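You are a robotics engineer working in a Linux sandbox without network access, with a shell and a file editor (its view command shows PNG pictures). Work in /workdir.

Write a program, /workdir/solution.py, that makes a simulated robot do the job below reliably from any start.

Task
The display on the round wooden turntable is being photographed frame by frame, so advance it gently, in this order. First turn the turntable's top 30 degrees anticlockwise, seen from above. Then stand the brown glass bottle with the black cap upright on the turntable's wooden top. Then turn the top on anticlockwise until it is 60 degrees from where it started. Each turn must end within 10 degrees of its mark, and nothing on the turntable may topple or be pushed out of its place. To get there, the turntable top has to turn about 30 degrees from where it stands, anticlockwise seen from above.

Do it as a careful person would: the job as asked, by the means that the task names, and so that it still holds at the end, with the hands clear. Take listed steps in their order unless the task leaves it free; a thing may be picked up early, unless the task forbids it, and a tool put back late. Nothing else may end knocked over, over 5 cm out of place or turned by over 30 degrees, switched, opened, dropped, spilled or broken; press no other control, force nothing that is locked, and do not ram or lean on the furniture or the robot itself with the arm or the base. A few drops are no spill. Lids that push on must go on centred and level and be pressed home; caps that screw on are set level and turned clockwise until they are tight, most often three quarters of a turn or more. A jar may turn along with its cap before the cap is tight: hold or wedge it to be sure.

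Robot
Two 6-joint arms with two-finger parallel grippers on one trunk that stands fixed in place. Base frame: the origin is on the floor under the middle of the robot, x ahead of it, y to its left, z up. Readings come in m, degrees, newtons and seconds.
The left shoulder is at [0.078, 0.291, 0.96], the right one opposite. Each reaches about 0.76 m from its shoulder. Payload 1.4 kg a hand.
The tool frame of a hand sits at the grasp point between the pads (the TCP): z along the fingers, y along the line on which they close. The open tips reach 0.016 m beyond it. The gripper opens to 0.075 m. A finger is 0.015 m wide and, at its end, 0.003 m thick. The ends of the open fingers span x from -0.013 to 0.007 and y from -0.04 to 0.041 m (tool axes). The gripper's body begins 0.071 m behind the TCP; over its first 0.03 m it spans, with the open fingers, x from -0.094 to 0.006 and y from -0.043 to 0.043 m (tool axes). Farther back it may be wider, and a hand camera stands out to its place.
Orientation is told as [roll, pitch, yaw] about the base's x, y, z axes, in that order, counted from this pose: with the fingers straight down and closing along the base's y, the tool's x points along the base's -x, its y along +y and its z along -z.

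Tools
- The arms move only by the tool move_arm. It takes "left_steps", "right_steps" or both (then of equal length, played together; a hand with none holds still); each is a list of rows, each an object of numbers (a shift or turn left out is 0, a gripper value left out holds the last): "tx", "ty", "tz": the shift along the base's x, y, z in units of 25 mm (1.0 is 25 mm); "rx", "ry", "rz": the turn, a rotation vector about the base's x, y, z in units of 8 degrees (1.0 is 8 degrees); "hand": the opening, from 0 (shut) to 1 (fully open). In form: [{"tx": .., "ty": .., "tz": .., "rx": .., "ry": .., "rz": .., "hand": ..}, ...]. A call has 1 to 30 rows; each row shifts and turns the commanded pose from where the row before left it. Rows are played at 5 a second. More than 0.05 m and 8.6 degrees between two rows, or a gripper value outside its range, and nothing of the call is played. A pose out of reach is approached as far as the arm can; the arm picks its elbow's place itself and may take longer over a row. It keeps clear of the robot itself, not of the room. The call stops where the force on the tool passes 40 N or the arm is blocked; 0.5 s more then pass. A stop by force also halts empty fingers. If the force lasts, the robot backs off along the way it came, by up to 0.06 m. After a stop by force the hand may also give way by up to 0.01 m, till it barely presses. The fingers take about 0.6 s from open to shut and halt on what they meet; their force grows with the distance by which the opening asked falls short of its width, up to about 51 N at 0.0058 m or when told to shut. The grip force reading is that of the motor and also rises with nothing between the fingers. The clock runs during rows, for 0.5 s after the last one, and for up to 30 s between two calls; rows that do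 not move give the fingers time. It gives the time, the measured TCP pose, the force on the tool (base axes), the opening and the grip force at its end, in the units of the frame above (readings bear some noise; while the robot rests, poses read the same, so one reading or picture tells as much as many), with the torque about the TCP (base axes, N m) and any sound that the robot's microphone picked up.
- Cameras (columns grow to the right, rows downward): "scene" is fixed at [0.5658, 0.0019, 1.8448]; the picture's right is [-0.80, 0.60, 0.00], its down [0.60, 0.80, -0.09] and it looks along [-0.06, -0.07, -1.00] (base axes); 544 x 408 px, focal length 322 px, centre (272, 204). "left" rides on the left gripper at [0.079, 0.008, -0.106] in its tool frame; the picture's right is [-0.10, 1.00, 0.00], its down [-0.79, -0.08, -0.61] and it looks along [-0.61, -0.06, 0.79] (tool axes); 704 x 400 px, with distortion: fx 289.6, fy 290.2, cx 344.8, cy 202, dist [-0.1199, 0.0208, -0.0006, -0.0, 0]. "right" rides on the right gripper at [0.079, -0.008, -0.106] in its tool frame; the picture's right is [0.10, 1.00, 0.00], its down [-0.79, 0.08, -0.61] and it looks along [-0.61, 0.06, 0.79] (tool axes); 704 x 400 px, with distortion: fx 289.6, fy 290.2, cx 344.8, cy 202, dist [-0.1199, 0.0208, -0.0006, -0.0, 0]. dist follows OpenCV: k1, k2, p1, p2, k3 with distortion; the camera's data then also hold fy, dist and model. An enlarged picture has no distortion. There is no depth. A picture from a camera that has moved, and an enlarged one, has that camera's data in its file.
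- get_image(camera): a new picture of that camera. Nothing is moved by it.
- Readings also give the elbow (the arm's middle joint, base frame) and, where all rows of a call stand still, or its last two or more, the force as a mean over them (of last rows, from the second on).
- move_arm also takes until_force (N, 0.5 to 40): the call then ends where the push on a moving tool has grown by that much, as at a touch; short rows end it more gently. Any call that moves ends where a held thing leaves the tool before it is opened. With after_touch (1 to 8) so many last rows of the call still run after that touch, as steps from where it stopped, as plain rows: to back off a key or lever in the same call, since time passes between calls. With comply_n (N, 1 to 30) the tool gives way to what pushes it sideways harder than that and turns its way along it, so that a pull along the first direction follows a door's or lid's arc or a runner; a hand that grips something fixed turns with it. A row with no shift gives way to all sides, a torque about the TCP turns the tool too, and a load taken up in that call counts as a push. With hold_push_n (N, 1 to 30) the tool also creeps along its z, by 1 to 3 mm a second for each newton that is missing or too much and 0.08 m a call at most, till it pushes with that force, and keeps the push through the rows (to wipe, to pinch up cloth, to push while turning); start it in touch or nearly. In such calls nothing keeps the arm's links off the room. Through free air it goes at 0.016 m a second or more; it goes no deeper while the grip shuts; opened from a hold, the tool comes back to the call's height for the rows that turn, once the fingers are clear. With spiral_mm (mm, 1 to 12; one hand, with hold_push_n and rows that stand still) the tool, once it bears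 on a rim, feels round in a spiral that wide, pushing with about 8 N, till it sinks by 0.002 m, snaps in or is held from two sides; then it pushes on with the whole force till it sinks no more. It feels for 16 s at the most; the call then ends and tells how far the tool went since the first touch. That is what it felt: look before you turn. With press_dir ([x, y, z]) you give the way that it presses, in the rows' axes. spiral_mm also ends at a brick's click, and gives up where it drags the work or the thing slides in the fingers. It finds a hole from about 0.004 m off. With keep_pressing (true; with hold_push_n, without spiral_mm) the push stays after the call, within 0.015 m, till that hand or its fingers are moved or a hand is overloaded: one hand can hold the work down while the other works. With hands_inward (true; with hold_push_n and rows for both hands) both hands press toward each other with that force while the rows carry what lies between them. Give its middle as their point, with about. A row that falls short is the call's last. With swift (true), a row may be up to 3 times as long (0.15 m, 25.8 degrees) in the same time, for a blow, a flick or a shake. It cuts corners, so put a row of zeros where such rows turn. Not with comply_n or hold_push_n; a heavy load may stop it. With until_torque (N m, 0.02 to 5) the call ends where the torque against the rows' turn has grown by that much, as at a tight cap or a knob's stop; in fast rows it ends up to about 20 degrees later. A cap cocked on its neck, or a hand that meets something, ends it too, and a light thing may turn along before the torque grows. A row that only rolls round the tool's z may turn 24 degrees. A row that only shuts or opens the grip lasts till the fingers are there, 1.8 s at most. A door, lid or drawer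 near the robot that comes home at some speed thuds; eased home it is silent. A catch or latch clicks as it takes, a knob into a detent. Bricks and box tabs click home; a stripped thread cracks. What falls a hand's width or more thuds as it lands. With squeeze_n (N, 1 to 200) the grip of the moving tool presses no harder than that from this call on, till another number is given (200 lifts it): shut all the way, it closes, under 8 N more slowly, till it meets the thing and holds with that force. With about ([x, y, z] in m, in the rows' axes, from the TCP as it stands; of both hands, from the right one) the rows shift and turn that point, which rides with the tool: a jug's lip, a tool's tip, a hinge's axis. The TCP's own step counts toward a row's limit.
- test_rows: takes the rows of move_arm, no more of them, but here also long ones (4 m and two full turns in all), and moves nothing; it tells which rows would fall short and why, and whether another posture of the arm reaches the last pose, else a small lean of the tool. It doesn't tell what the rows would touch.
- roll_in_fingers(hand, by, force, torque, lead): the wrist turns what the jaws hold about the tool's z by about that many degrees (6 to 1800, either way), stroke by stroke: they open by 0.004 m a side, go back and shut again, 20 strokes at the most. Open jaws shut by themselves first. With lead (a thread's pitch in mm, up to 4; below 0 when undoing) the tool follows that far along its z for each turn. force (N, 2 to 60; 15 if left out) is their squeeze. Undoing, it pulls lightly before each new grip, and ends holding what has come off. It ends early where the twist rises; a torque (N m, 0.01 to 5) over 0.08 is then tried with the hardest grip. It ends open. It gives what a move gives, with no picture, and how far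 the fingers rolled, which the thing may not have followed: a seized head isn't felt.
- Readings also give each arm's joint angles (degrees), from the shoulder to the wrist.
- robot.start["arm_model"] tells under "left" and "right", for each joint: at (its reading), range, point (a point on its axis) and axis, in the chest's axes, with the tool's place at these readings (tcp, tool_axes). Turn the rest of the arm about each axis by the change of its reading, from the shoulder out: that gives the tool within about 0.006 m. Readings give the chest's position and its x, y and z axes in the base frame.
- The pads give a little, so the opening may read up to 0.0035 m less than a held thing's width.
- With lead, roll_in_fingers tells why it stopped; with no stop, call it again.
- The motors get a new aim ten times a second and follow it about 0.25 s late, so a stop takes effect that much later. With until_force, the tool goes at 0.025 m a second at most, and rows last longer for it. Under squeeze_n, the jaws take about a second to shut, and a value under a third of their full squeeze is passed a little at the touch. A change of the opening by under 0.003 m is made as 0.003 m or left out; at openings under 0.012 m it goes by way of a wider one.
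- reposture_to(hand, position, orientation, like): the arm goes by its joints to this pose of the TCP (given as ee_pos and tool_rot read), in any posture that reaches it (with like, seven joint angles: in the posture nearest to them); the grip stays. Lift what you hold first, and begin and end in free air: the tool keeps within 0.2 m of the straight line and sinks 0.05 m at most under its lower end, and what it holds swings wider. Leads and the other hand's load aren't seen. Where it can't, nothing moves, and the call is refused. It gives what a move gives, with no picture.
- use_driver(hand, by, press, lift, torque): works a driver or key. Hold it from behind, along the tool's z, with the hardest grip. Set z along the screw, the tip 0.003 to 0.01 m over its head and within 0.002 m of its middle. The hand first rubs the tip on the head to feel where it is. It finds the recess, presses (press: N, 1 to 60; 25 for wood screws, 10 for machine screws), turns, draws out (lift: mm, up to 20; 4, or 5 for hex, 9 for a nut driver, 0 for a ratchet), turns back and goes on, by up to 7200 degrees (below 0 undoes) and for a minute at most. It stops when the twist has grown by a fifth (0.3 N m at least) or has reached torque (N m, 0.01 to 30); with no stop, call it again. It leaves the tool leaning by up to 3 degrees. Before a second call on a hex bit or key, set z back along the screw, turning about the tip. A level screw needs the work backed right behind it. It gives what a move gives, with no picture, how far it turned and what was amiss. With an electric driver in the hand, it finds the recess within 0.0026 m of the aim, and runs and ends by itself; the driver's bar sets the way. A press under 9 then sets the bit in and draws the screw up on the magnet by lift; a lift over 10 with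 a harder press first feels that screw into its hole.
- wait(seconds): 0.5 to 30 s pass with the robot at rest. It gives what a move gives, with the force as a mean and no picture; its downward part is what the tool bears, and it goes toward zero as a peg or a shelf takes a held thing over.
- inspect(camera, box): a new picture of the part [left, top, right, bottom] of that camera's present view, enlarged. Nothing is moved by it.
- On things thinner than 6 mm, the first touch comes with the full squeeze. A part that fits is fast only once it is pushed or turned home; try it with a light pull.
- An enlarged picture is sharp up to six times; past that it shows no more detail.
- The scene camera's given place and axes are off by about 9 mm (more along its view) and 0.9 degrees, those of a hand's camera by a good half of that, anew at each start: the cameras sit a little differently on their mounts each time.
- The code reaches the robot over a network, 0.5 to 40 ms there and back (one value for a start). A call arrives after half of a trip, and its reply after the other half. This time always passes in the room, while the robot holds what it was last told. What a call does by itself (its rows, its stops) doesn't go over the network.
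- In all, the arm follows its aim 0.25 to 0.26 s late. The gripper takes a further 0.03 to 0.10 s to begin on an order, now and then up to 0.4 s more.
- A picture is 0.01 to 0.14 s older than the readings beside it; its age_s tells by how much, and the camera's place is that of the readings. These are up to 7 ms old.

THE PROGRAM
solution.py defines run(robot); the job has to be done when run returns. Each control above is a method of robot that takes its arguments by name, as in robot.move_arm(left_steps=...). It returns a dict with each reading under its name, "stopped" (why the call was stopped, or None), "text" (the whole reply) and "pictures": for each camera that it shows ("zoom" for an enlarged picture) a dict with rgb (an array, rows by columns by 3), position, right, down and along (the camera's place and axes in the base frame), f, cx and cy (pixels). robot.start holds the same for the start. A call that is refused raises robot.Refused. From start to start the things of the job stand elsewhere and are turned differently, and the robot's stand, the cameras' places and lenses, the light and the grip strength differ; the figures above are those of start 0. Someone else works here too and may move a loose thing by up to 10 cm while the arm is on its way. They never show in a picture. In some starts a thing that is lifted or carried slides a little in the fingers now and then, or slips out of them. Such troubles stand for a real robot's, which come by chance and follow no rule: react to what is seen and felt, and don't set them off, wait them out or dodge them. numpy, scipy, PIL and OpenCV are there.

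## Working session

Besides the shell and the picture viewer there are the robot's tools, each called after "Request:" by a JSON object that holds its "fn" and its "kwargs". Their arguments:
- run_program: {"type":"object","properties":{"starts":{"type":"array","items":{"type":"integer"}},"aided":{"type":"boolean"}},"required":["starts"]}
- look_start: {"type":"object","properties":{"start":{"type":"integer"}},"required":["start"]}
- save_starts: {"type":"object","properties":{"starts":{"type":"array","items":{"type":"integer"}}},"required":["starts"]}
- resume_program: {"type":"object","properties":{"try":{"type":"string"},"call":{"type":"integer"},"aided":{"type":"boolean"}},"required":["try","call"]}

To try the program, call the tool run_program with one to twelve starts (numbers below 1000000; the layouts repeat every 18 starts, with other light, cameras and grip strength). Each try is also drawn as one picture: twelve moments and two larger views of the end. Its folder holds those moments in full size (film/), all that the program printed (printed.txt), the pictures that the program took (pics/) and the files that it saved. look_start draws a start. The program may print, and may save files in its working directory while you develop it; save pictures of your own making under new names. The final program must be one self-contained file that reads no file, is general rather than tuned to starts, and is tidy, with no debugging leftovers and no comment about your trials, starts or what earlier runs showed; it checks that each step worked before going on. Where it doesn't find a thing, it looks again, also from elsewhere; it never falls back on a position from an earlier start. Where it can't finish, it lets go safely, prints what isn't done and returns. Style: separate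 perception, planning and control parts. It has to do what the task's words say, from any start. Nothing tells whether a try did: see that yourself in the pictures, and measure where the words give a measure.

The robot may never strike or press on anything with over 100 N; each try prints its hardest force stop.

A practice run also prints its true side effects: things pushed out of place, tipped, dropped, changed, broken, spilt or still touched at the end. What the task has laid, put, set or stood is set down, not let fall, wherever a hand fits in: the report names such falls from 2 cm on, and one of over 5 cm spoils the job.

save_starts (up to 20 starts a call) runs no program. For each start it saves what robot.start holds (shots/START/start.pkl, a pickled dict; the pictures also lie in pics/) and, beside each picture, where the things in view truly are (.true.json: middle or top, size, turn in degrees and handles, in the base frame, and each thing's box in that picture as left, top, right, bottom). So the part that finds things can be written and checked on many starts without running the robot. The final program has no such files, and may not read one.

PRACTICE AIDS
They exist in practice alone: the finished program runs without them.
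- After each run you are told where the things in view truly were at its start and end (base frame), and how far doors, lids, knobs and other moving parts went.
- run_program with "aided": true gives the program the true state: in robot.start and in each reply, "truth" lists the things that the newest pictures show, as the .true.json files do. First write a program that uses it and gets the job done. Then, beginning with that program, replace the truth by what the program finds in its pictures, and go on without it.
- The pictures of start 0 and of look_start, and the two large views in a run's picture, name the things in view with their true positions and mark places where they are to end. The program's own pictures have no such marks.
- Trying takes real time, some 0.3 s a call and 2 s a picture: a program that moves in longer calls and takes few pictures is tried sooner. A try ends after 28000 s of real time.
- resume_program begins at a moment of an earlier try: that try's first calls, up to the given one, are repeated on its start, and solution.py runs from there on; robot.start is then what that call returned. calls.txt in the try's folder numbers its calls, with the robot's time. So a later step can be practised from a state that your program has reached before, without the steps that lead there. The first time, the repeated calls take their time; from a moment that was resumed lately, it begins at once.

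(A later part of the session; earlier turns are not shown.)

```bash
cd /workdir; cat dev/p_ctl.py dev/p_job.py
```

```text
# ======================================================================================
# Control
# ======================================================================================

ROW_SHIFT, ROW_TURN, ROWS_PER_CALL, ROWS_PER_SECOND = 0.025, 8.0, 30, 5
FAST, SLOW, CREEP = 0.16, 0.06, 0.025    # m/s
DRAG_FORCE, SET_FORCE = 7.0, 3.0         # N
FULL_GRIP, LOOSE_GRIP = 200.0, 3.0       # N


class Hand:
    """One arm. It keeps the pose it was told (its aim) beside the pose it reads; a pose is (place, axes)."""

    def __init__(self, robot, side):
        self.robot, self.side = robot, side
        self.model = ArmModel(robot.start, side)
        self.reading = robot.start
        self.aim, self.aim_axes = self.place, self.axes
        self.aim_known = True

    @property
    def place(self):
        return np.array(self.reading[self.side + "_ee_pos"])

    @property
    def axes(self):
        return axes_from_reading(self.reading[self.side + "_tool_rot"])

    @property
    def width(self):
        return self.reading[self.side + "_gripper_width"]

    @property
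    def joints(self):
        return self.reading[self.side + "_joint angles"]

    def grips_something(self):
        return 0.012 < self.width < OPEN_WIDTH - 0.012

    def fingers(self):
        return self.place + hand_shape(self.width)[0][:, :3] @ self.axes.T

    def look(self):
        self.reading = {**self.reading, **self.robot.get_image(camera=self.side)}
        return View(self.reading["pictures"][self.side])

    def rows(self, poses, step, turn_step):
        rows, place, axes = [], self.aim, self.aim_axes
        for next_place, next_axes in poses:
            shift = next_place - place
            turn = Rotation.from_matrix(next_axes @ axes.T).as_rotvec(degrees=True)
            count = int(np.ceil(max(np.linalg.norm(shift) / step, np.linalg.norm(turn) / turn_step, 1e-6)))
            values = np.r_[shift / ROW_SHIFT, turn / ROW_TURN] / count
            rows += [dict(zip(("tx", "ty", "tz", "rx", "ry", "rz"), values.tolist())) for _ in range(count)]
            place, axes = next_place, next_axes
        return rows

    def reaches(self, poses):
        """Whether the robot finds that it can go to the first of these poses and on through the others."""
        way = way_to(self.model.base, (self.aim, self.aim_axes), poses[0])[-2::-4][::-1]
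        rows = self.rows(way + poses, np.inf, np.inf)
        return "fall short" not in self.robot.test_rows(**{self.side + "_steps": rows})["text"]

    def play(self, rows, strict=True, **options):
        for first in range(0, len(rows), ROWS_PER_CALL):
            self.reading = self.robot.move_arm(**{self.side + "_steps": rows[first:first + ROWS_PER_CALL]}, **options)
            fell_short = "out of reach" in self.reading["text"]
            self.aim_known = self.aim_known and not (fell_short or self.reading["stopped"])
            if self.reading["stopped"] or (strict and fell_short):
                self.aim, self.aim_axes = self.place, self.axes
                raise Trouble(f"the {self.side} arm was stopped: {self.reading['stopped'] or 'out of reach'}")

    def follow(self, poses, speed, opening=None, strict=True):
        rows = self.rows(poses, speed / ROWS_PER_SECOND, 7.0)
        if opening is not None:
            rows[0]["hand"] = opening
        self.aim, self.aim_axes = poses[-1]
        self.play(rows, strict)

    def shift(self, by, speed, strict=True):
        self.follow([(self.aim + by, self.aim_axes)], speed, strict=strict)

    def settle(self, target, weights=(1.0, 1.0, 1.0)):
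        """Move the aim until the soft arm rests at the target."""
        for _ in range(4):
            miss = (target - self.place) * weights
            if np.linalg.norm(miss) < 0.0025:
                return
            if np.linalg.norm((self.aim + miss - self.place) * weights) > 0.06:
                raise Trouble(f"the {self.side} hand is held back")
            self.shift(miss, CREEP)

    def go(self, target, weights=(1.0, 1.0, 1.0)):
        self.shift((target - self.place) * weights, SLOW)
        self.settle(target, weights)

    def travel(self, goal, opening):
        self.follow(way_to(self.model.base, (self.aim, self.aim_axes), goal), FAST, opening)

    def park(self, outward):
        """Draw the hand in and swing it aside, out of the fixed camera's view of the work."""
        way = way_home(self.model.base, (self.aim, self.aim_axes), outward * np.sign(self.model.base[1]))
        if np.linalg.norm(way[-1][0] - self.aim) > 0.002:
            self.follow(way, FAST, strict=False)
        if not self.aim_known:
            self.aim, self.aim_axes, self.aim_known = self.place, self.axes, True
            self.follow(way[-1:], FAST, strict=False)

    def leaning(self, place, axes, force):
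        """The aim that makes the hand, resting at this pose, push straight down with this force."""
        shift, turn = self.model.give(self.joints, -force * UP)
        return place + shift, turn @ axes

    def bear_down(self, target, axes, force, depth=0.022):
        """Sink onto what is expected to bear the hand at the target. Tells whether something did."""
        self.shift((target[2] - 0.005 - self.aim[2]) * UP, CREEP, strict=False)
        if self.place[2] > target[2] + 0.003:
            self.shift(max(target[2] - self.place[2], -0.012) * UP, CREEP, strict=False)
        while self.place[2] > target[2] - depth:
            height = self.place[2]
            self.follow([self.leaning(np.r_[target[:2], height], axes, force)], CREEP, strict=False)
            if height - self.place[2] < 0.002:
                return True
        return False

    def set_down(self, target):
        """Stand the held bottle on what is expected to bear it with the TCP at the target, and draw back."""
        axes = self.aim_axes
        if not self.bear_down(target, axes, SET_FORCE):
            raise Trouble("nothing bears the bottle")
        self.relax(axes)
        self.open()
        self.back_off()

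    def relax(self, axes):
        self.follow([(self.place, axes)], CREEP, strict=False)

    def shut(self, squeeze):
        self.play([{"hand": 0.0}, {}], squeeze_n=squeeze)

    def open(self):
        openings = np.linspace(self.width / OPEN_WIDTH, 1.0, 5)
        self.play([{"hand": opening} for opening in openings.tolist()], strict=False)

    def back_off(self):
        if self.place[2] < TRAVEL_Z - 0.06:
            self.follow([(self.place - 0.07 * self.axes[:, 2] + 0.025 * UP, self.aim_axes)], SLOW, strict=False)


class Job:
    """The steps of the job. Each one is checked from above, and tried again where it hasn't worked."""

    def __init__(self, robot):
        self.hands = {side: Hand(robot, side) for side in ("left", "right")}
        self.arms = {side: hand.model for side, hand in self.hands.items()}
        self.overhead = Overhead(robot)
        self.world = None
        self.failures = []

    def work(self):
        self.survey()
        for _ in range(MOST_ATTEMPTS):
            if not self.world.has_bottle():
                raise Trouble("the bottle can't be found")
            if self.world.bottle is None:
                self.attempt(self.stand_up, plan_rightings(self.world, self.arms))
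            elif self.turn_due():
                self.turn(self.turn_due())
            elif not self.world.bottle_rides():
                self.attempt(self.transfer, plan_transfers(self.world, self.arms))
            else:
                break
        if self.steps_left():
            raise Trouble("too many attempts came to nothing")

    def turn_due(self):
        """Degrees to the mark that is due, or zero once the top is near enough to it."""
        turn = (SECOND_MARK if self.world.bottle_rides() else FIRST_MARK) - self.world.turned
        return turn if abs(turn) > min(MARK_AIM + len(self.failures), MARK_LIMIT) else 0.0

    def steps_left(self):
        steps = [f"turning the top to {FIRST_MARK:.0f} degrees", "standing the bottle on the top",
                 f"turning the top to {SECOND_MARK:.0f} degrees"]
        return steps[2 * self.world.bottle_rides() + (not self.turn_due()):] if self.world else steps

    def survey(self):
        """Take stock from above; what is missing there is searched for with the hands' cameras."""
        world = self.look_from_above()
        if world is None:
            self.overhead.disc = self.search(AHEAD, disc_from_afar)
            world = self.look_from_above()
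        if world is None:
            raise Trouble("the turntable's top can't be made out")
        self.world = world
        if not world.has_bottle():
            world.bottle = self.search(world.centre, partial(bottle_from_afar, centre=world.centre))

    def look_from_above(self):
        """The world by the fixed camera. Where something is missing, the hands make way in other directions."""
        world = None
        for outward in (PARK_BEARING, 85.0, 25.0):
            self.park(outward)
            world = self.overhead.survey() or world
            if world and world.has_bottle():
                break
        return world

    def search(self, toward, find):
        """Have the hands' cameras overlook the table in turn, until find makes something of a view."""
        found = None
        for hand in self.hands.values():
            self.park(PARK_BEARING)
            for pose in lookouts(hand.model.base, toward):
                if found is None:
                    hand.travel(pose, opening=0.0)
                    found = find(hand.look(), hand.place, [hand.fingers()])
        self.park(PARK_BEARING)
        return found

    def park(self, outward):
        for hand in self.hands.values():
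            hand.park(outward)

    def attempt(self, step, plans):
        """Carry out the best plan within reach, clear away whatever came of it, and take stock. Gives the plan."""
        plans = sorted(plans, key=lambda plan: plan.cost + 1.5 * sum(map(plan.resembles, self.failures)))
        plan = next((plan for plan in plans[:60] if self.hands[plan.side].reaches(plan.key_poses(self.world))), None)
        if plan is None:
            raise Trouble("there is no free way within reach")
        try:
            step(self.hands[plan.side], plan)
        except Trouble as trouble:
            print("This step is begun anew:", trouble)
            self.failures.append(plan)
            self.let_go(self.hands[plan.side])
        self.survey()
        return plan

    def let_go(self, hand):
        """Set down whatever the fingers still have hold of, and draw back."""
        for _ in range(3):
            with suppress(Trouble):
                if hand.grips_something():
                    self.set_down_here(hand)
                hand.back_off()
                return

    def set_down_here(self, hand):
        """Lower the held bottle onto what is under it; from over the rim, onto the table beside it."""
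        axes, out = hand.aim_axes, hand.place - self.world.centre
        if abs(flat_norm(out) - DISC_RADIUS - 0.005) < 0.027:
            hand.shift((GATE_RADIUS - flat_norm(out)) * level(bearing(out)), SLOW, strict=False)
        hand.bear_down(hand.place, axes, SET_FORCE, depth=hand.place[2] - TABLE_Z - 0.025)
        hand.relax(axes)
        hand.open()

    def locate_disc(self, hand, view, hold=None):
        """The top's middle and the levelling by the hand's camera; if need be, from a little higher up."""
        for last in (False, True):
            if hold is None:
                bottle = bottle_from_hand(view, Sighting(self.world.centre + self.world.bottle), 0.02, least=0.35)
            else:
                bottle = hold.carried_by(hand.place, hand.axes)
            hidden = [hand.fingers()] + ([bottle.wrapping(BOTTLE_RADIUS, BOTTLE_HEIGHT)] if bottle else [])
            found = disc_from_hand(view, hand.place, hidden, self.world.centre)
            if found is not None:
                return found
            if not last:
                hand.shift(0.025 * UP, SLOW)
                view = hand.look()
        raise Trouble("the hand's camera doesn't find the top")

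    def recentre(self, shift):
        """Take the top to stand this far from where it was thought to, as a hand has found."""
        self.overhead.correction += shift * [1, 1, 0]
        self.world.centre += shift * [1, 1, 0]

    def turn(self, degrees):
        before = self.world.turned
        stroke = self.attempt(self.drag, plan_strokes(self.world, self.arms, degrees))
        if (self.world.turned - before) / stroke.sweep < 0.5 and stroke not in self.failures:
            self.failures.append(stroke)

    def drag(self, hand, stroke):
        """Bear on the top's free edge with the shut fingertips and lead it round."""
        hand.travel(stroke.view(self.world.centre, 0.5), opening=0.0)
        centre, _ = self.locate_disc(hand, hand.look())
        ahead = level(bearing(centre - hand.place))
        self.recentre((centre - self.world.centre) @ ahead * ahead)
        if not self.failures and self.overhead.bottle_at(self.world.bottle) is None:    # once only: the arm may hide it
            raise Trouble("the bottle isn't seen where it was")
        axes, first = hand.aim_axes, press_place(centre, stroke.start)
        hand.follow([stroke.view(centre, 0.0), (first + 0.038 * UP, axes)], SLOW)
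        hand.settle(first, weights=(1, 1, 0))
        slipped = sum(isinstance(plan, Stroke) for plan in self.failures)
        if not hand.bear_down(first, axes, DRAG_FORCE + 1.5 * min(slipped, 3)):
            raise Trouble("the fingertips didn't meet the top")
        start = bearing(hand.place - centre)
        shares = 0.5 - 0.5 * np.cos(np.linspace(0, np.pi, 21)[1:])
        hand.follow([(hand.aim + PRESS_RADIUS * (level(start + share * stroke.sweep) - level(start)), hand.aim_axes)
                     for share in shares], FAST, strict=False)
        for _ in range(2):
            short = stroke.sweep - wrap(bearing(hand.place - centre) - start)
            if 1.0 < abs(short) < 12.0:
                hand.shift(np.radians(short) * PRESS_RADIUS * level(start + stroke.sweep + 90), CREEP, strict=False)
        hand.relax(axes)
        hand.follow([hand.leaning(hand.place, axes, -4.0)], CREEP)
        hand.follow([stroke.view(centre, 1.0)], SLOW)

    def transfer(self, hand, plan):
        """Take the bottle, carry it low over the table to the rim beside its spot, and stand it there."""
        hand.travel(plan.key_poses(self.world)[0], opening=1.0)
        foot = self.overhead.bottle_at(self.world.bottle)
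        hold = self.take_bottle(hand, plan, Sighting(self.world.bottle), FULL_GRIP)
        hold = self.held_bottle(hand, hand.look(), hold)
        if foot is not None:
            self.recentre(hand.place + hand.axes @ hold.point(GRIP_HEIGHT) - self.world.centre - foot)
        hand.go(hand.place + CARRY_GAP * UP, weights=(0, 0, 1))
        hand.follow(plan.way_to_gate(self.world.centre, hand.aim, hand.aim[2]), SLOW)
        hand.set_down(self.bring_over_spot(hand, plan, hold))

    def stand_up(self, hand, plan):
        """Lift the fallen bottle by its cap and stand it on the table."""
        hand.travel(plan.key_poses(self.world)[0], opening=1.0)
        self.take_bottle(hand, plan, self.world.fallen, LOOSE_GRIP)
        if abs(hand.width - 2 * CAP_RADIUS) > 0.005:
            raise Trouble("the bottle's cap isn't between the fingers")
        way = plan.way_up(self.world, hand.aim)
        with suppress(Trouble):    # the robot may take the swing for a loss of the bottle, and stop
            hand.follow(way[:1], SLOW)
        if not hand.grips_something():
            raise Trouble("the cap slid out of the fingers")
        hand.follow(way, SLOW)
        hand.set_down(self.world.centre + plan.spot + (CAP_HEIGHT + 0.004) * UP)

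    def take_bottle(self, hand, plan, bottle, squeeze):
        """Close in on the bottle by the hand's camera and grip it. Gives its pose in the tool frame."""
        bottle = replace(bottle, foot=self.world.centre + bottle.foot)
        for doubt, least, back in ((0.02, 0.42, 0.06), (0.008, 0.38, 0.0), (0.006, BOTTLE_SEEN, 0.0)):
            bottle = bottle_from_hand(hand.look(), bottle, doubt, least=least)
            if bottle is None:
                raise Trouble("the bottle isn't where it was")
            hand.go(plan.grip_place(bottle) - back * hand.aim_axes[:, 2])
        hand.shut(squeeze)
        return bottle.seen_from(hand.place, hand.axes)

    def held_bottle(self, hand, view, last_hold):
        """The bottle's present pose in the tool frame."""
        if abs(hand.width - 2 * BOTTLE_RADIUS) > 0.006:
            raise Trouble("the bottle's body isn't between the fingers")
        bottle = bottle_from_hand(view, last_hold.carried_by(hand.place, hand.axes), 0.008, lean=5.0)
        if bottle is None:
            raise Trouble("the bottle doesn't sit in the fingers as it did")
        if (hand.place - bottle.foot) @ bottle.axes[:, 2] > GRIP_HEIGHT + MOST_SLIDE:
            raise Trouble("the bottle has slid down in the fingers")
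        return bottle.seen_from(hand.place, hand.axes)

    def bring_over_spot(self, hand, plan, first_hold):
        """Steer the held bottle over its spot by the hand's camera. Gives the TCP's place with it standing there."""
        hold = first_hold
        for stop_short in (0.010, 0.0, 0.0, 0.0):
            view = hand.look()
            hold = self.held_bottle(hand, view, hold)
            centre, levelling = self.locate_disc(hand, view, hold)
            axes = tool_axes(plan.place_heading, plan.tilt + tilt_against_swivel(first_hold, hold))
            righted = np.trace(axes.T @ hand.aim_axes) > 2.995
            if not righted:
                hand.follow([(hand.aim, axes)], SLOW)
            target = centre + plan.spot - levelling @ hand.axes @ hold.foot
            if righted and flat_norm(target - hand.place) < 0.005:
                break
            if hand.place[2] < target[2] + 0.5 * CARRY_GAP:
                hand.go(target + CARRY_GAP * UP, weights=(0, 0, 1))
                hold = self.held_bottle(hand, hand.look(), hold)
            hand.go(target + stop_short * level(bearing(plan.spot)), weights=(1, 1, 0))
        return target

    def withdraw(self):
        for hand in self.hands.values():
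            self.let_go(hand)
            with suppress(Trouble):
                hand.park(PARK_BEARING)


def run(robot):
    job = Job(robot)
    try:
        job.work()
        print(f"Done: the top stands at {job.world.turned:.1f} degrees with the bottle on it.")
    except (Trouble, robot.Refused) as trouble:
        with suppress(robot.Refused):
            job.withdraw()
        print(f"Not done: {'; '.join(job.steps_left())} ({trouble}).")
```

```bash
cd /workdir; cat dev/p_dbg.py; ls -t runs | head -10; cat dev/v.py; cat dev/t21.py
```

```text
import pickle, sys
_run, _fit, _View = run, fit_outline, View
LOG, STATE, TRACE = [], {}, False
def _mm(v): return str(np.round(np.array(v) * 1000).astype(int).tolist()).replace(' ', '')
class View(_View):
    def __init__(self, picture):
        super().__init__(picture)
        self.entry = dict(pic=picture, state=dict(STATE), fits=[], where=[f.f_code.co_name for f in (sys._getframe(i) for i in (1, 2, 3))])
        LOG.append(self.entry)
def fit_outline(view, shape, guess, *a, **k):
    b = _fit(view, shape, guess, *a, **k)
    view.entry['fits'].append(dict(disc=shape is DISC, guess=(guess.foot, guess.axes), args=a, kw=k, foot=b.foot, axes=b.axes, score=b.score))
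    return b
class Spy:
    def __init__(self, robot): self.robot = robot; self.start = robot.start; self.Refused = robot.Refused; self.n = 0; self.note(robot.start)
    def note(self, r):
        for t in r.get('truth') or []:
            if t['name'] == 'lemon fragrance bottle' and 'bottle' in STATE and min(STATE['left_gripper_width'] % .074, .03) + min(STATE['right_gripper_width'] % .074, .03) < .03 and t['centre'][2] < .8 and np.linalg.norm(np.array(t['centre']) - STATE['bottle']['centre']) > .008: print('  c%d MOVED' % self.n, STATE['bottle']['centre'], t['centre'], STATE['left_ee_pos'], STATE['right_ee_pos'])
            if t['name'] in ('turntable top', 'lemon fragrance bottle'): STATE[t['name'].split()[-1]] = t
        for k, v in r.items():
            if k.split('_')[-1] in ('pos', 'rot', 'width') or k == 't': STATE[k] = v
    def __getattr__(self, name):
        def call(**kw):
            r = getattr(self.robot, name)(**kw); self.note(r); self.n += 1; STATE['call'] = self.n
            for line in r['text'].split('\n'):
                if name == 'move_arm' and line.strip() and not line.startswith(('stops so far', 't:', 'left_', 'right_', 'chest ', 'right joints allow', 'left joints allow')): print('  c%d' % self.n, line[:150])
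            if name == 'move_arm':
                side = 'left' if 'left_steps' in kw else 'right'
                STATE['elbow'] = min(STATE.get('elbow', 999), r[side + '_joint angles'][3]); STATE['force'] = max(STATE.get('force', 0), np.linalg.norm(r[side + '_ft_force']))
            if TRACE and name == 'move_arm':
                side = 'left' if 'left_steps' in kw else 'right'
                if r[side + '_ee_pos'][2] < 0.86:
                    self.note(self.robot.get_image(camera='scene')); self.n += 1
                    p = np.array(r[side + '_ee_pos']) - STATE['top']['centre']
                    with open('trace.txt', 'a') as f: print(self.n, sys._getframe(3).f_code.co_name, sys._getframe(4).f_code.co_name, 'ang %.1f r %.0f z %.0f' % (bearing(p), 1000 * flat_norm(p), 1000 * p[2]), 'now', STATE['top']['now'], r[side + '_tool_rot'], r[side + '_ft_force'], np.round(r[side + '_joint angles']).astype(int).tolist(), file=f)
            return r
        return call
def _wrap(cls, name, say):
    f = getattr(cls, name)
    def g(self, *a, **k):
        r = f(self, *a, **k); print('  c%d' % STATE.get('call', 0), name[:4], *say(self, r, *a)); return r
    setattr(cls, name, g)
def _true_bottle():
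    b = STATE.get('bottle'); return b and _mm(np.array(b['centre']) - STATE['top']['centre']) + str(b['tilt'])
_wrap(Job, 'survey', lambda s, r: (s.world.turned.item(), STATE.get('top', {}).get('now'), None if s.world.bottle is None else _mm(s.world.bottle), _true_bottle(), 'e%.0f f%.0f' % (STATE.pop('elbow', 0), STATE.pop('force', 0))))
_wrap(Job, 'recentre', lambda s, r, v: (_mm(v[:2]),))
_wrap(Hand, 'bear_down', lambda s, r, t, *a: (r, _mm(s.place - t)))
def _announce(name):
    f = getattr(Job, name)
    def g(self, hand, plan):
        print('  ', *[round(float(v), 1) if isinstance(v, float) else round(float(bearing(v))) if k == 'spot' else v for k, v in vars(plan).items()]); f(self, hand, plan)
    setattr(Job, name, g)
_announce('drag'); _announce('transfer'); _announce('stand_up')
_held = Job.held_bottle
def _h(self, hand, view, last):
    r = _held(self, hand, view, last); a = r.axes[:, 2]
    with open('holds.txt', 'a') as f: print(STATE['call'], hand.width, _mm(r.point(0.052)), '%.1f %.1f %.2f' % (np.degrees(np.arctan2(a[0], -a[2])), np.degrees(a[1]), r.score), _true_bottle(), _mm(hand.place - np.array(STATE['top']['centre'])) if 'top' in STATE else '', file=f)
    return r
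Job.held_bottle = _h
def run(robot):
    try: _run(Spy(robot))
    finally: pickle.dump(LOG, open('log.pkl', 'wb'))
038_start131
038_start127
038_start129
038_start128
038_start130
038_start126
037_start122
036_start122
036_start120
036_start123
from lib import *
# usage: v.py RUN [indices...] ; without indices lists entries
L=pickle.load(open(glob.glob(f'runs/*{sys.argv[1]}/log.pkl')[-1],'rb'))
if len(sys.argv)==2:
    print('; '.join(f"{i} c{e['state'].get('call')} {e['where'][1]} {[round(f['score'],2) for f in e['fits']]}".replace(', ',',') for i,e in enumerate(L)))
else:
    ims=[]
    for i in map(int,sys.argv[2:]):
        e=L[i];v=View(e['pic']);im=np.ascontiguousarray(e['pic']['rgb'][:,:,::-1])
        for f in e['fits']: im=draw(v,DISC if f['disc'] else BOTTLE,Sighting(f['foot'],f['axes']),im)
        ims.append(label(im,f"{i} {[round(f['score'],2) for f in e['fits']]}"))
    mosaic(ims,2 if len(ims)<5 else 3,'pics/a.png',1 if len(ims)<5 else 0.75)
from lib import *
from multiprocessing import Pool
class Turned:
    def __init__(s,m,a): s.m,s.a=m,a
    def at(s,p): return s.m.at(spin(p,-s.a))
def work(n):
    st=pickle.load(open(f'shots/{n}/start.pkl','rb'));T={t['name']:t for t in json.load(open(f'shots/{n}/pics/000_scene.true.json'))['things']}
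    v=View(st['pictures']['scene']);c=np.array(T['turntable top']['centre']);c[2]=TOP_Z
    g=disc_candidates(v)[0];d=fit_outline(wood_view(v,g.foot),DISC,g,(0.015,0.015,0.015),searches=2)
    v0=View(pickle.load(open('shots/0/start.pkl','rb'))['pictures']['scene']);g=disc_candidates(v0)[0];d0=fit_outline(wood_view(v0,g.foot),DISC,g,(0.015,0.015,0.015),searches=2)
    D=Turned(display_map(v0,d0.foot),-45. if n==1 else 0.);b=np.array(T['lemon fragrance bottle']['centre'])-0.05*UP-c
    c=c+[float(os.environ.get('DX',0)),0,0];w=World(c,0.,D,clutter_map(v,d.foot),b);arms={k:ArmModel(st,k) for k in('left','right')};o=[str(n)];t0=time.time()
    for _ in range(6):
        mark=60 if w.bottle_rides() else 30
        if abs(mark-w.turned)>3:
            S=min(plan_strokes(w,arms,mark-w.turned),key=lambda s:s.cost,default=None)
            if S is None: o.append('NONE');break
            P=press_place(c,S.start+np.array([0,.5,1])*S.sweep);A=tool_axes([S.heading]*3,S.tilt)
            gap=min(w.clearance(P[i:i+1],A[:1],0,S.sweep*i/2)[0][0] for i in range(3))
            o.append(f'{S.side[0]}{S.start:.0f}+{S.sweep:.0f} t{S.tilt:.0f} c{S.cost:.1f} e{arms[S.side].solve(P,A)[0][:,2].min():.0f} g{1000*gap:.0f}')
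            w=replace(w,turned=w.turned+S.sweep,display=Turned(D,w.turned+S.sweep),bottle=spin(w.bottle,S.sweep) if w.bottle_rides() else w.bottle)
        elif not w.bottle_rides():
            S=min(plan_transfers(w,arms),key=lambda s:s.cost);A=tool_axes([S.grasp_heading,S.place_heading],S.tilt);P=np.array([grasp_place(c+x,a) for x,a in zip((w.bottle,S.spot),A)])
            o.append(f'T{S.side[0]} t{S.tilt:.0f} h{S.grasp_heading:.0f}>{S.place_heading:.0f} @{bearing(S.spot)%360:.0f} c{S.cost:.1f} e{arms[S.side].solve(P,A)[0][1,2]:.0f} room{1000*(w.display.at(S.spot[None])[0]-BOTTLE_RADIUS):.0f} g{(1000*w.clearance(P,A,.075,with_bottle=False)[0]).round().astype(int)}')
            w=replace(w,bottle=S.spot)
    return ' | '.join(o)+' %.0fs'%(time.time()-t0)
if __name__=='__main__': print('\n'.join(Pool(2).map(work,range(18))))
```

```bash
cd /workdir; cat runs/038_start127/printed.txt; sed -n 1,70p runs/038_start127/calls.txt | cut -c1-220; ls runs/038_start127 runs/038_start127/film
```

```text
  c5 surv 0.0 None [-224,135,-36] None e105 f5
   right 105.0 30.0 -45.2 35.0 2.1
  c8 rece [0,0]
  c14 bear True [8,2,5]
  c22 surv 27.5 None [-224,135,-36] None e105 f15
   right 0.0 -28.2 -115.3 -168 15.1
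  c38 right hand out of reach, approached as far as the arm can: row 8 (row 8: the arm would meet the robot's body; short by 0.007 m and 3.0 degrees)
This step is begun anew: the right arm was stopped: out of reach
  c40 bear True [-1,0,0]
  c43 stopped in row 3 (right hand): the arm was blocked (arm near the robot's body); the commanded pose is now the measured one
  c44 right hand out of reach, approached as far as the arm can: row 1 (row 1: the arm would meet the robot's body; short by 0.006 m and 0.0 degrees)
  c45 right hand out of reach, approached as far as the arm can: row 1 (row 1: the arm would meet the robot's body; short by 0.031 m and 0.0 degrees)
  c49 surv 27.5 None [-245,76,-36] None e105 f5
   right 0.0 -4.2 -115.3 -168 14.7
  c76 bear True [2,-1,4]
  c83 surv 27.5 None [-143,-18,0] None e98 f6
   right 130.0 32.5 -57.8 35.0 1.8
  c86 rece [4,-3]
  c90 bear True [0,-1,0]
  c99 surv 59.0 None [-113,-90,0] None e104 f7
Done: the top stands at 59.0 degrees with the bottle on it.
1 6.5 s move_arm
2 9.9 s move_arm
3 9.9 s get_image
4 9.9 s inspect
5 11.2 s inspect
6 12.0 s test_rows
7 17.1 s move_arm
8 17.1 s get_image
9 18.0 s inspect
10 21.6 s move_arm
11 22.3 s move_arm
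12 24.7 s move_arm
13 25.6 s move_arm
14 27.5 s move_arm
15 32.0 s move_arm
16 34.4 s move_arm
17 35.7 s move_arm
18 38.8 s move_arm
19 43.7 s move_arm
20 43.7 s get_image
21 43.8 s inspect
22 45.0 s inspect
23 47.2 s test_rows
24 47.2 s test_rows
25 51.1 s move_arm
26 51.1 s inspect
27 51.3 s get_image
28 53.4 s move_arm
29 53.4 s get_image
30 55.2 s move_arm
31 56.0 s move_arm
32 56.0 s get_image
33 57.0 s move_arm
34 58.2 s move_arm
35 58.2 s get_image
36 59.4 s move_arm
37 60.1 s move_arm
38 62.3 s move_arm
39 63.2 s move_arm
40 63.9 s move_arm
41 64.6 s move_arm
42 66.2 s move_arm
43 67.1 s move_arm
44 67.8 s move_arm
45 68.5 s move_arm
46 70.5 s move_arm
47 70.5 s get_image
48 70.5 s inspect
49 71.7 s inspect
50 73.4 s test_rows
51 76.3 s move_arm
52 76.3 s inspect
53 76.5 s get_image
54 78.3 s move_arm
55 78.3 s get_image
56 80.2 s move_arm
57 80.2 s get_image
58 81.2 s move_arm
59 83.1 s move_arm
60 83.1 s get_image
61 84.3 s move_arm
62 85.2 s move_arm
63 89.2 s move_arm
64 89.2 s get_image
65 91.3 s move_arm
66 92.0 s move_arm
67 92.0 s get_image
68 94.1 s move_arm
69 94.1 s get_image
70 95.9 s move_arm
runs/038_start127:
calls.txt
film
film.png
holds.txt
log.pkl
pics
printed.txt
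solution.py

runs/038_start127/film:
00_0s.png
01_10s.png
02_28s.png
03_44s.png
04_51s.png
05_68s.png
06_76s.png
07_96s.png
08_111s.png
09_118s.png
10_144s.png
11_146s.png
```

View /workdir/runs/038_start127/film.png

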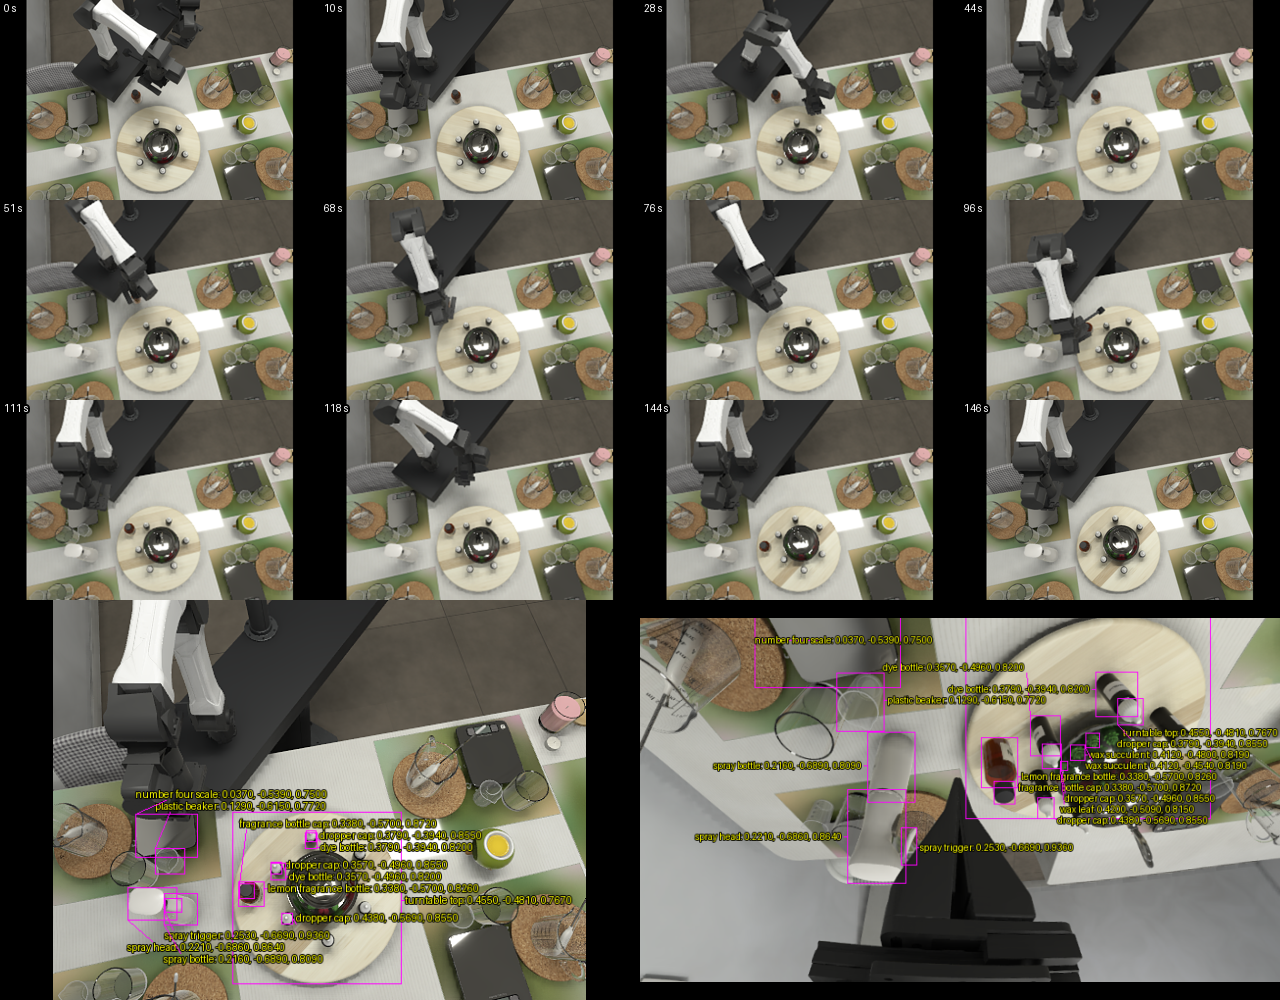

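```bash
cd /workdir; cat dev/res.sh dev/p_res.py dev/p_probe.py dev/fault.sh dev/p_fault.py; cat dev/lib.py | head -30
```

```text
#!/bin/sh
cd /workdir; dev/build.sh dbg >/dev/null
python3 - "$1" >> solution.py <<'F'
import pickle,sys,json,numpy as np
s=pickle.load(open(f'/workdir/shots/{sys.argv[1]}/start.pkl','rb'))
print('START =',json.dumps({k:s[k] for k in('arm_model','chest axes','chest position','left_tool_rot','right_tool_rot')},default=lambda a:np.array(a).tolist()).replace('true','True').replace('false','False').replace('null','None'))
F
echo "STROKES = $2" >> solution.py
cat dev/${3:-p_res.py} >> solution.py

def run(robot):
    st = pickle.load(open('/workdir/shots/1/start.pkl', 'rb')) if False else None
    spy = Spy(robot)
    hands = {}
    for side in ('left', 'right'):
        h = Hand.__new__(Hand); h.robot, h.side, h.reading = spy, side, robot.start
        h.model = ArmModel(START, side); h.aim, h.aim_axes = h.place, h.axes; hands[side] = h
    job = Job.__new__(Job); job.hands = hands; job.arms = {k: h.model for k, h in hands.items()}; job.overhead = Overhead(spy)
    job.survey()
    for s in STROKES:
        if len(s) == 5: job.attempt(job.drag, [Stroke(*s, 0.0)])
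        else: job.attempt(job.transfer, [Transfer(*s[:4], SPOT_RADIUS * level(s[4]), 0.0)])
    print([_mm(h.place - h.aim) for h in hands.values()])

def run(robot):
    r = robot.start
    print({k: r[k] for k in r if k.startswith('left') and 'allow' not in k})
    h = Hand.__new__(Hand); h.robot, h.side, h.reading = robot, 'right', r
    h.model = ArmModel(START, 'right'); h.aim, h.aim_axes = h.place, h.axes; h.aim_known = True
    p = np.array([0.46, -0.14, 0.90]); a = tool_axes(72.0, 45.0)
    h.travel((p, a), 1.0)
    h.look(); robot.inspect(camera='right', box=[200, 20, 520, 210]); robot.get_image(camera='left')
#!/bin/sh
cd /workdir; dev/build.sh dbg
python3 - "$1" >> solution.py <<'F'
import pickle,sys
print('FAULTS =',{round(pickle.load(open(f'/workdir/shots/{n}/start.pkl','rb'))['right_ee_pos'][0],4):k for n,k in eval(sys.argv[1]).items()})
F
cat dev/p_fault.py >> solution.py

_play, _Hand_init = Hand.play, Hand.__init__
FAULT = {}
def _init(self, robot, side):
    _Hand_init(self, robot, side); FAULT['kind'] = FAULTS.get(round(robot.start['right_ee_pos'][0], 4))
Hand.__init__ = _init
def _faulty(self, rows, strict=True, **o):
    names = [sys._getframe(i).f_code.co_name for i in range(1, 5)]
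    kind = FAULT.get('kind')
    total = np.array([[r.get(k, 0) for k in ('tx', 'ty', 'tz')] for r in rows]).sum(0) * .025
    if kind and kind[0] not in ('moved', 'blind') and self.grips_something():
        where, share, stop = kind
        hit = {'carry': names[:2] == ['follow', 'transfer'], 'rise': 'bring_over_spot' in names and total[2] > .02,
               'in': 'bring_over_spot' in names and np.hypot(*total[:2]) > .04}[where]
        if hit:
            FAULT['kind'] = None; n = max(1, round(share * len(rows))); print('  FAULT', kind)
            _play(self, rows[:n], strict)
            w = self.width / OPEN_WIDTH
            _play(self, [{'hand': w + .14}, {'hand': 0.0}] if stop else [{'hand': w + .055}, {'hand': 0.0}], False)
            print('  width', self.width)
            if stop:
                self.aim, self.aim_axes = self.place, self.axes
                raise Trouble('fault')
            rows = rows[n:]
    _play(self, rows, strict, **o)
Hand.play = _faulty

_plan_transfers = plan_transfers
def plan_transfers(world, arms):
    kind = FAULT.get('kind')
    if kind and kind[0] == 'moved':
        world.bottle = world.bottle + [kind[1], kind[2], 0]; FAULT['kind'] = None; print('  FAULT', kind)
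    return _plan_transfers(world, arms)

_dc, _bc = disc_candidates, bottle_candidates
def disc_candidates(view):
    return [] if FAULT.get('kind') == ('blind', 'disc') and view.position[2] > 1.4 else _dc(view)
def bottle_candidates(view, centre):
    if FAULT.get('kind') == ('blind', 'bottle') and view.position[2] < 1.4: FAULT['kind'] = None
    return [] if FAULT.get('kind') == ('blind', 'bottle') else _bc(view, centre)
import sys,pickle,json,glob,time,os
sys.path.insert(0,'/workdir/dev')
from show import mosaic,label
exec(''.join(open(f'/workdir/dev/p_{n}.py').read() for n in ['head','see','gap','see2','plan'] if os.path.exists(f'/workdir/dev/p_{n}.py')))
np.set_printoptions(precision=1,suppress=True,linewidth=170)
def draw(view,shape,body,im=None,col=(255,0,255)):
    im=np.ascontiguousarray(view.rgb[:,:,::-1].astype(np.uint8)) if im is None else im
    for pts,n,_ in outline(view,shape,body):
        for u in view.pixels(body.foot+pts@body.axes.T): cv2.circle(im,tuple((u*8).astype(int)),9,col,-1,cv2.LINE_AA,3)
    return im
```

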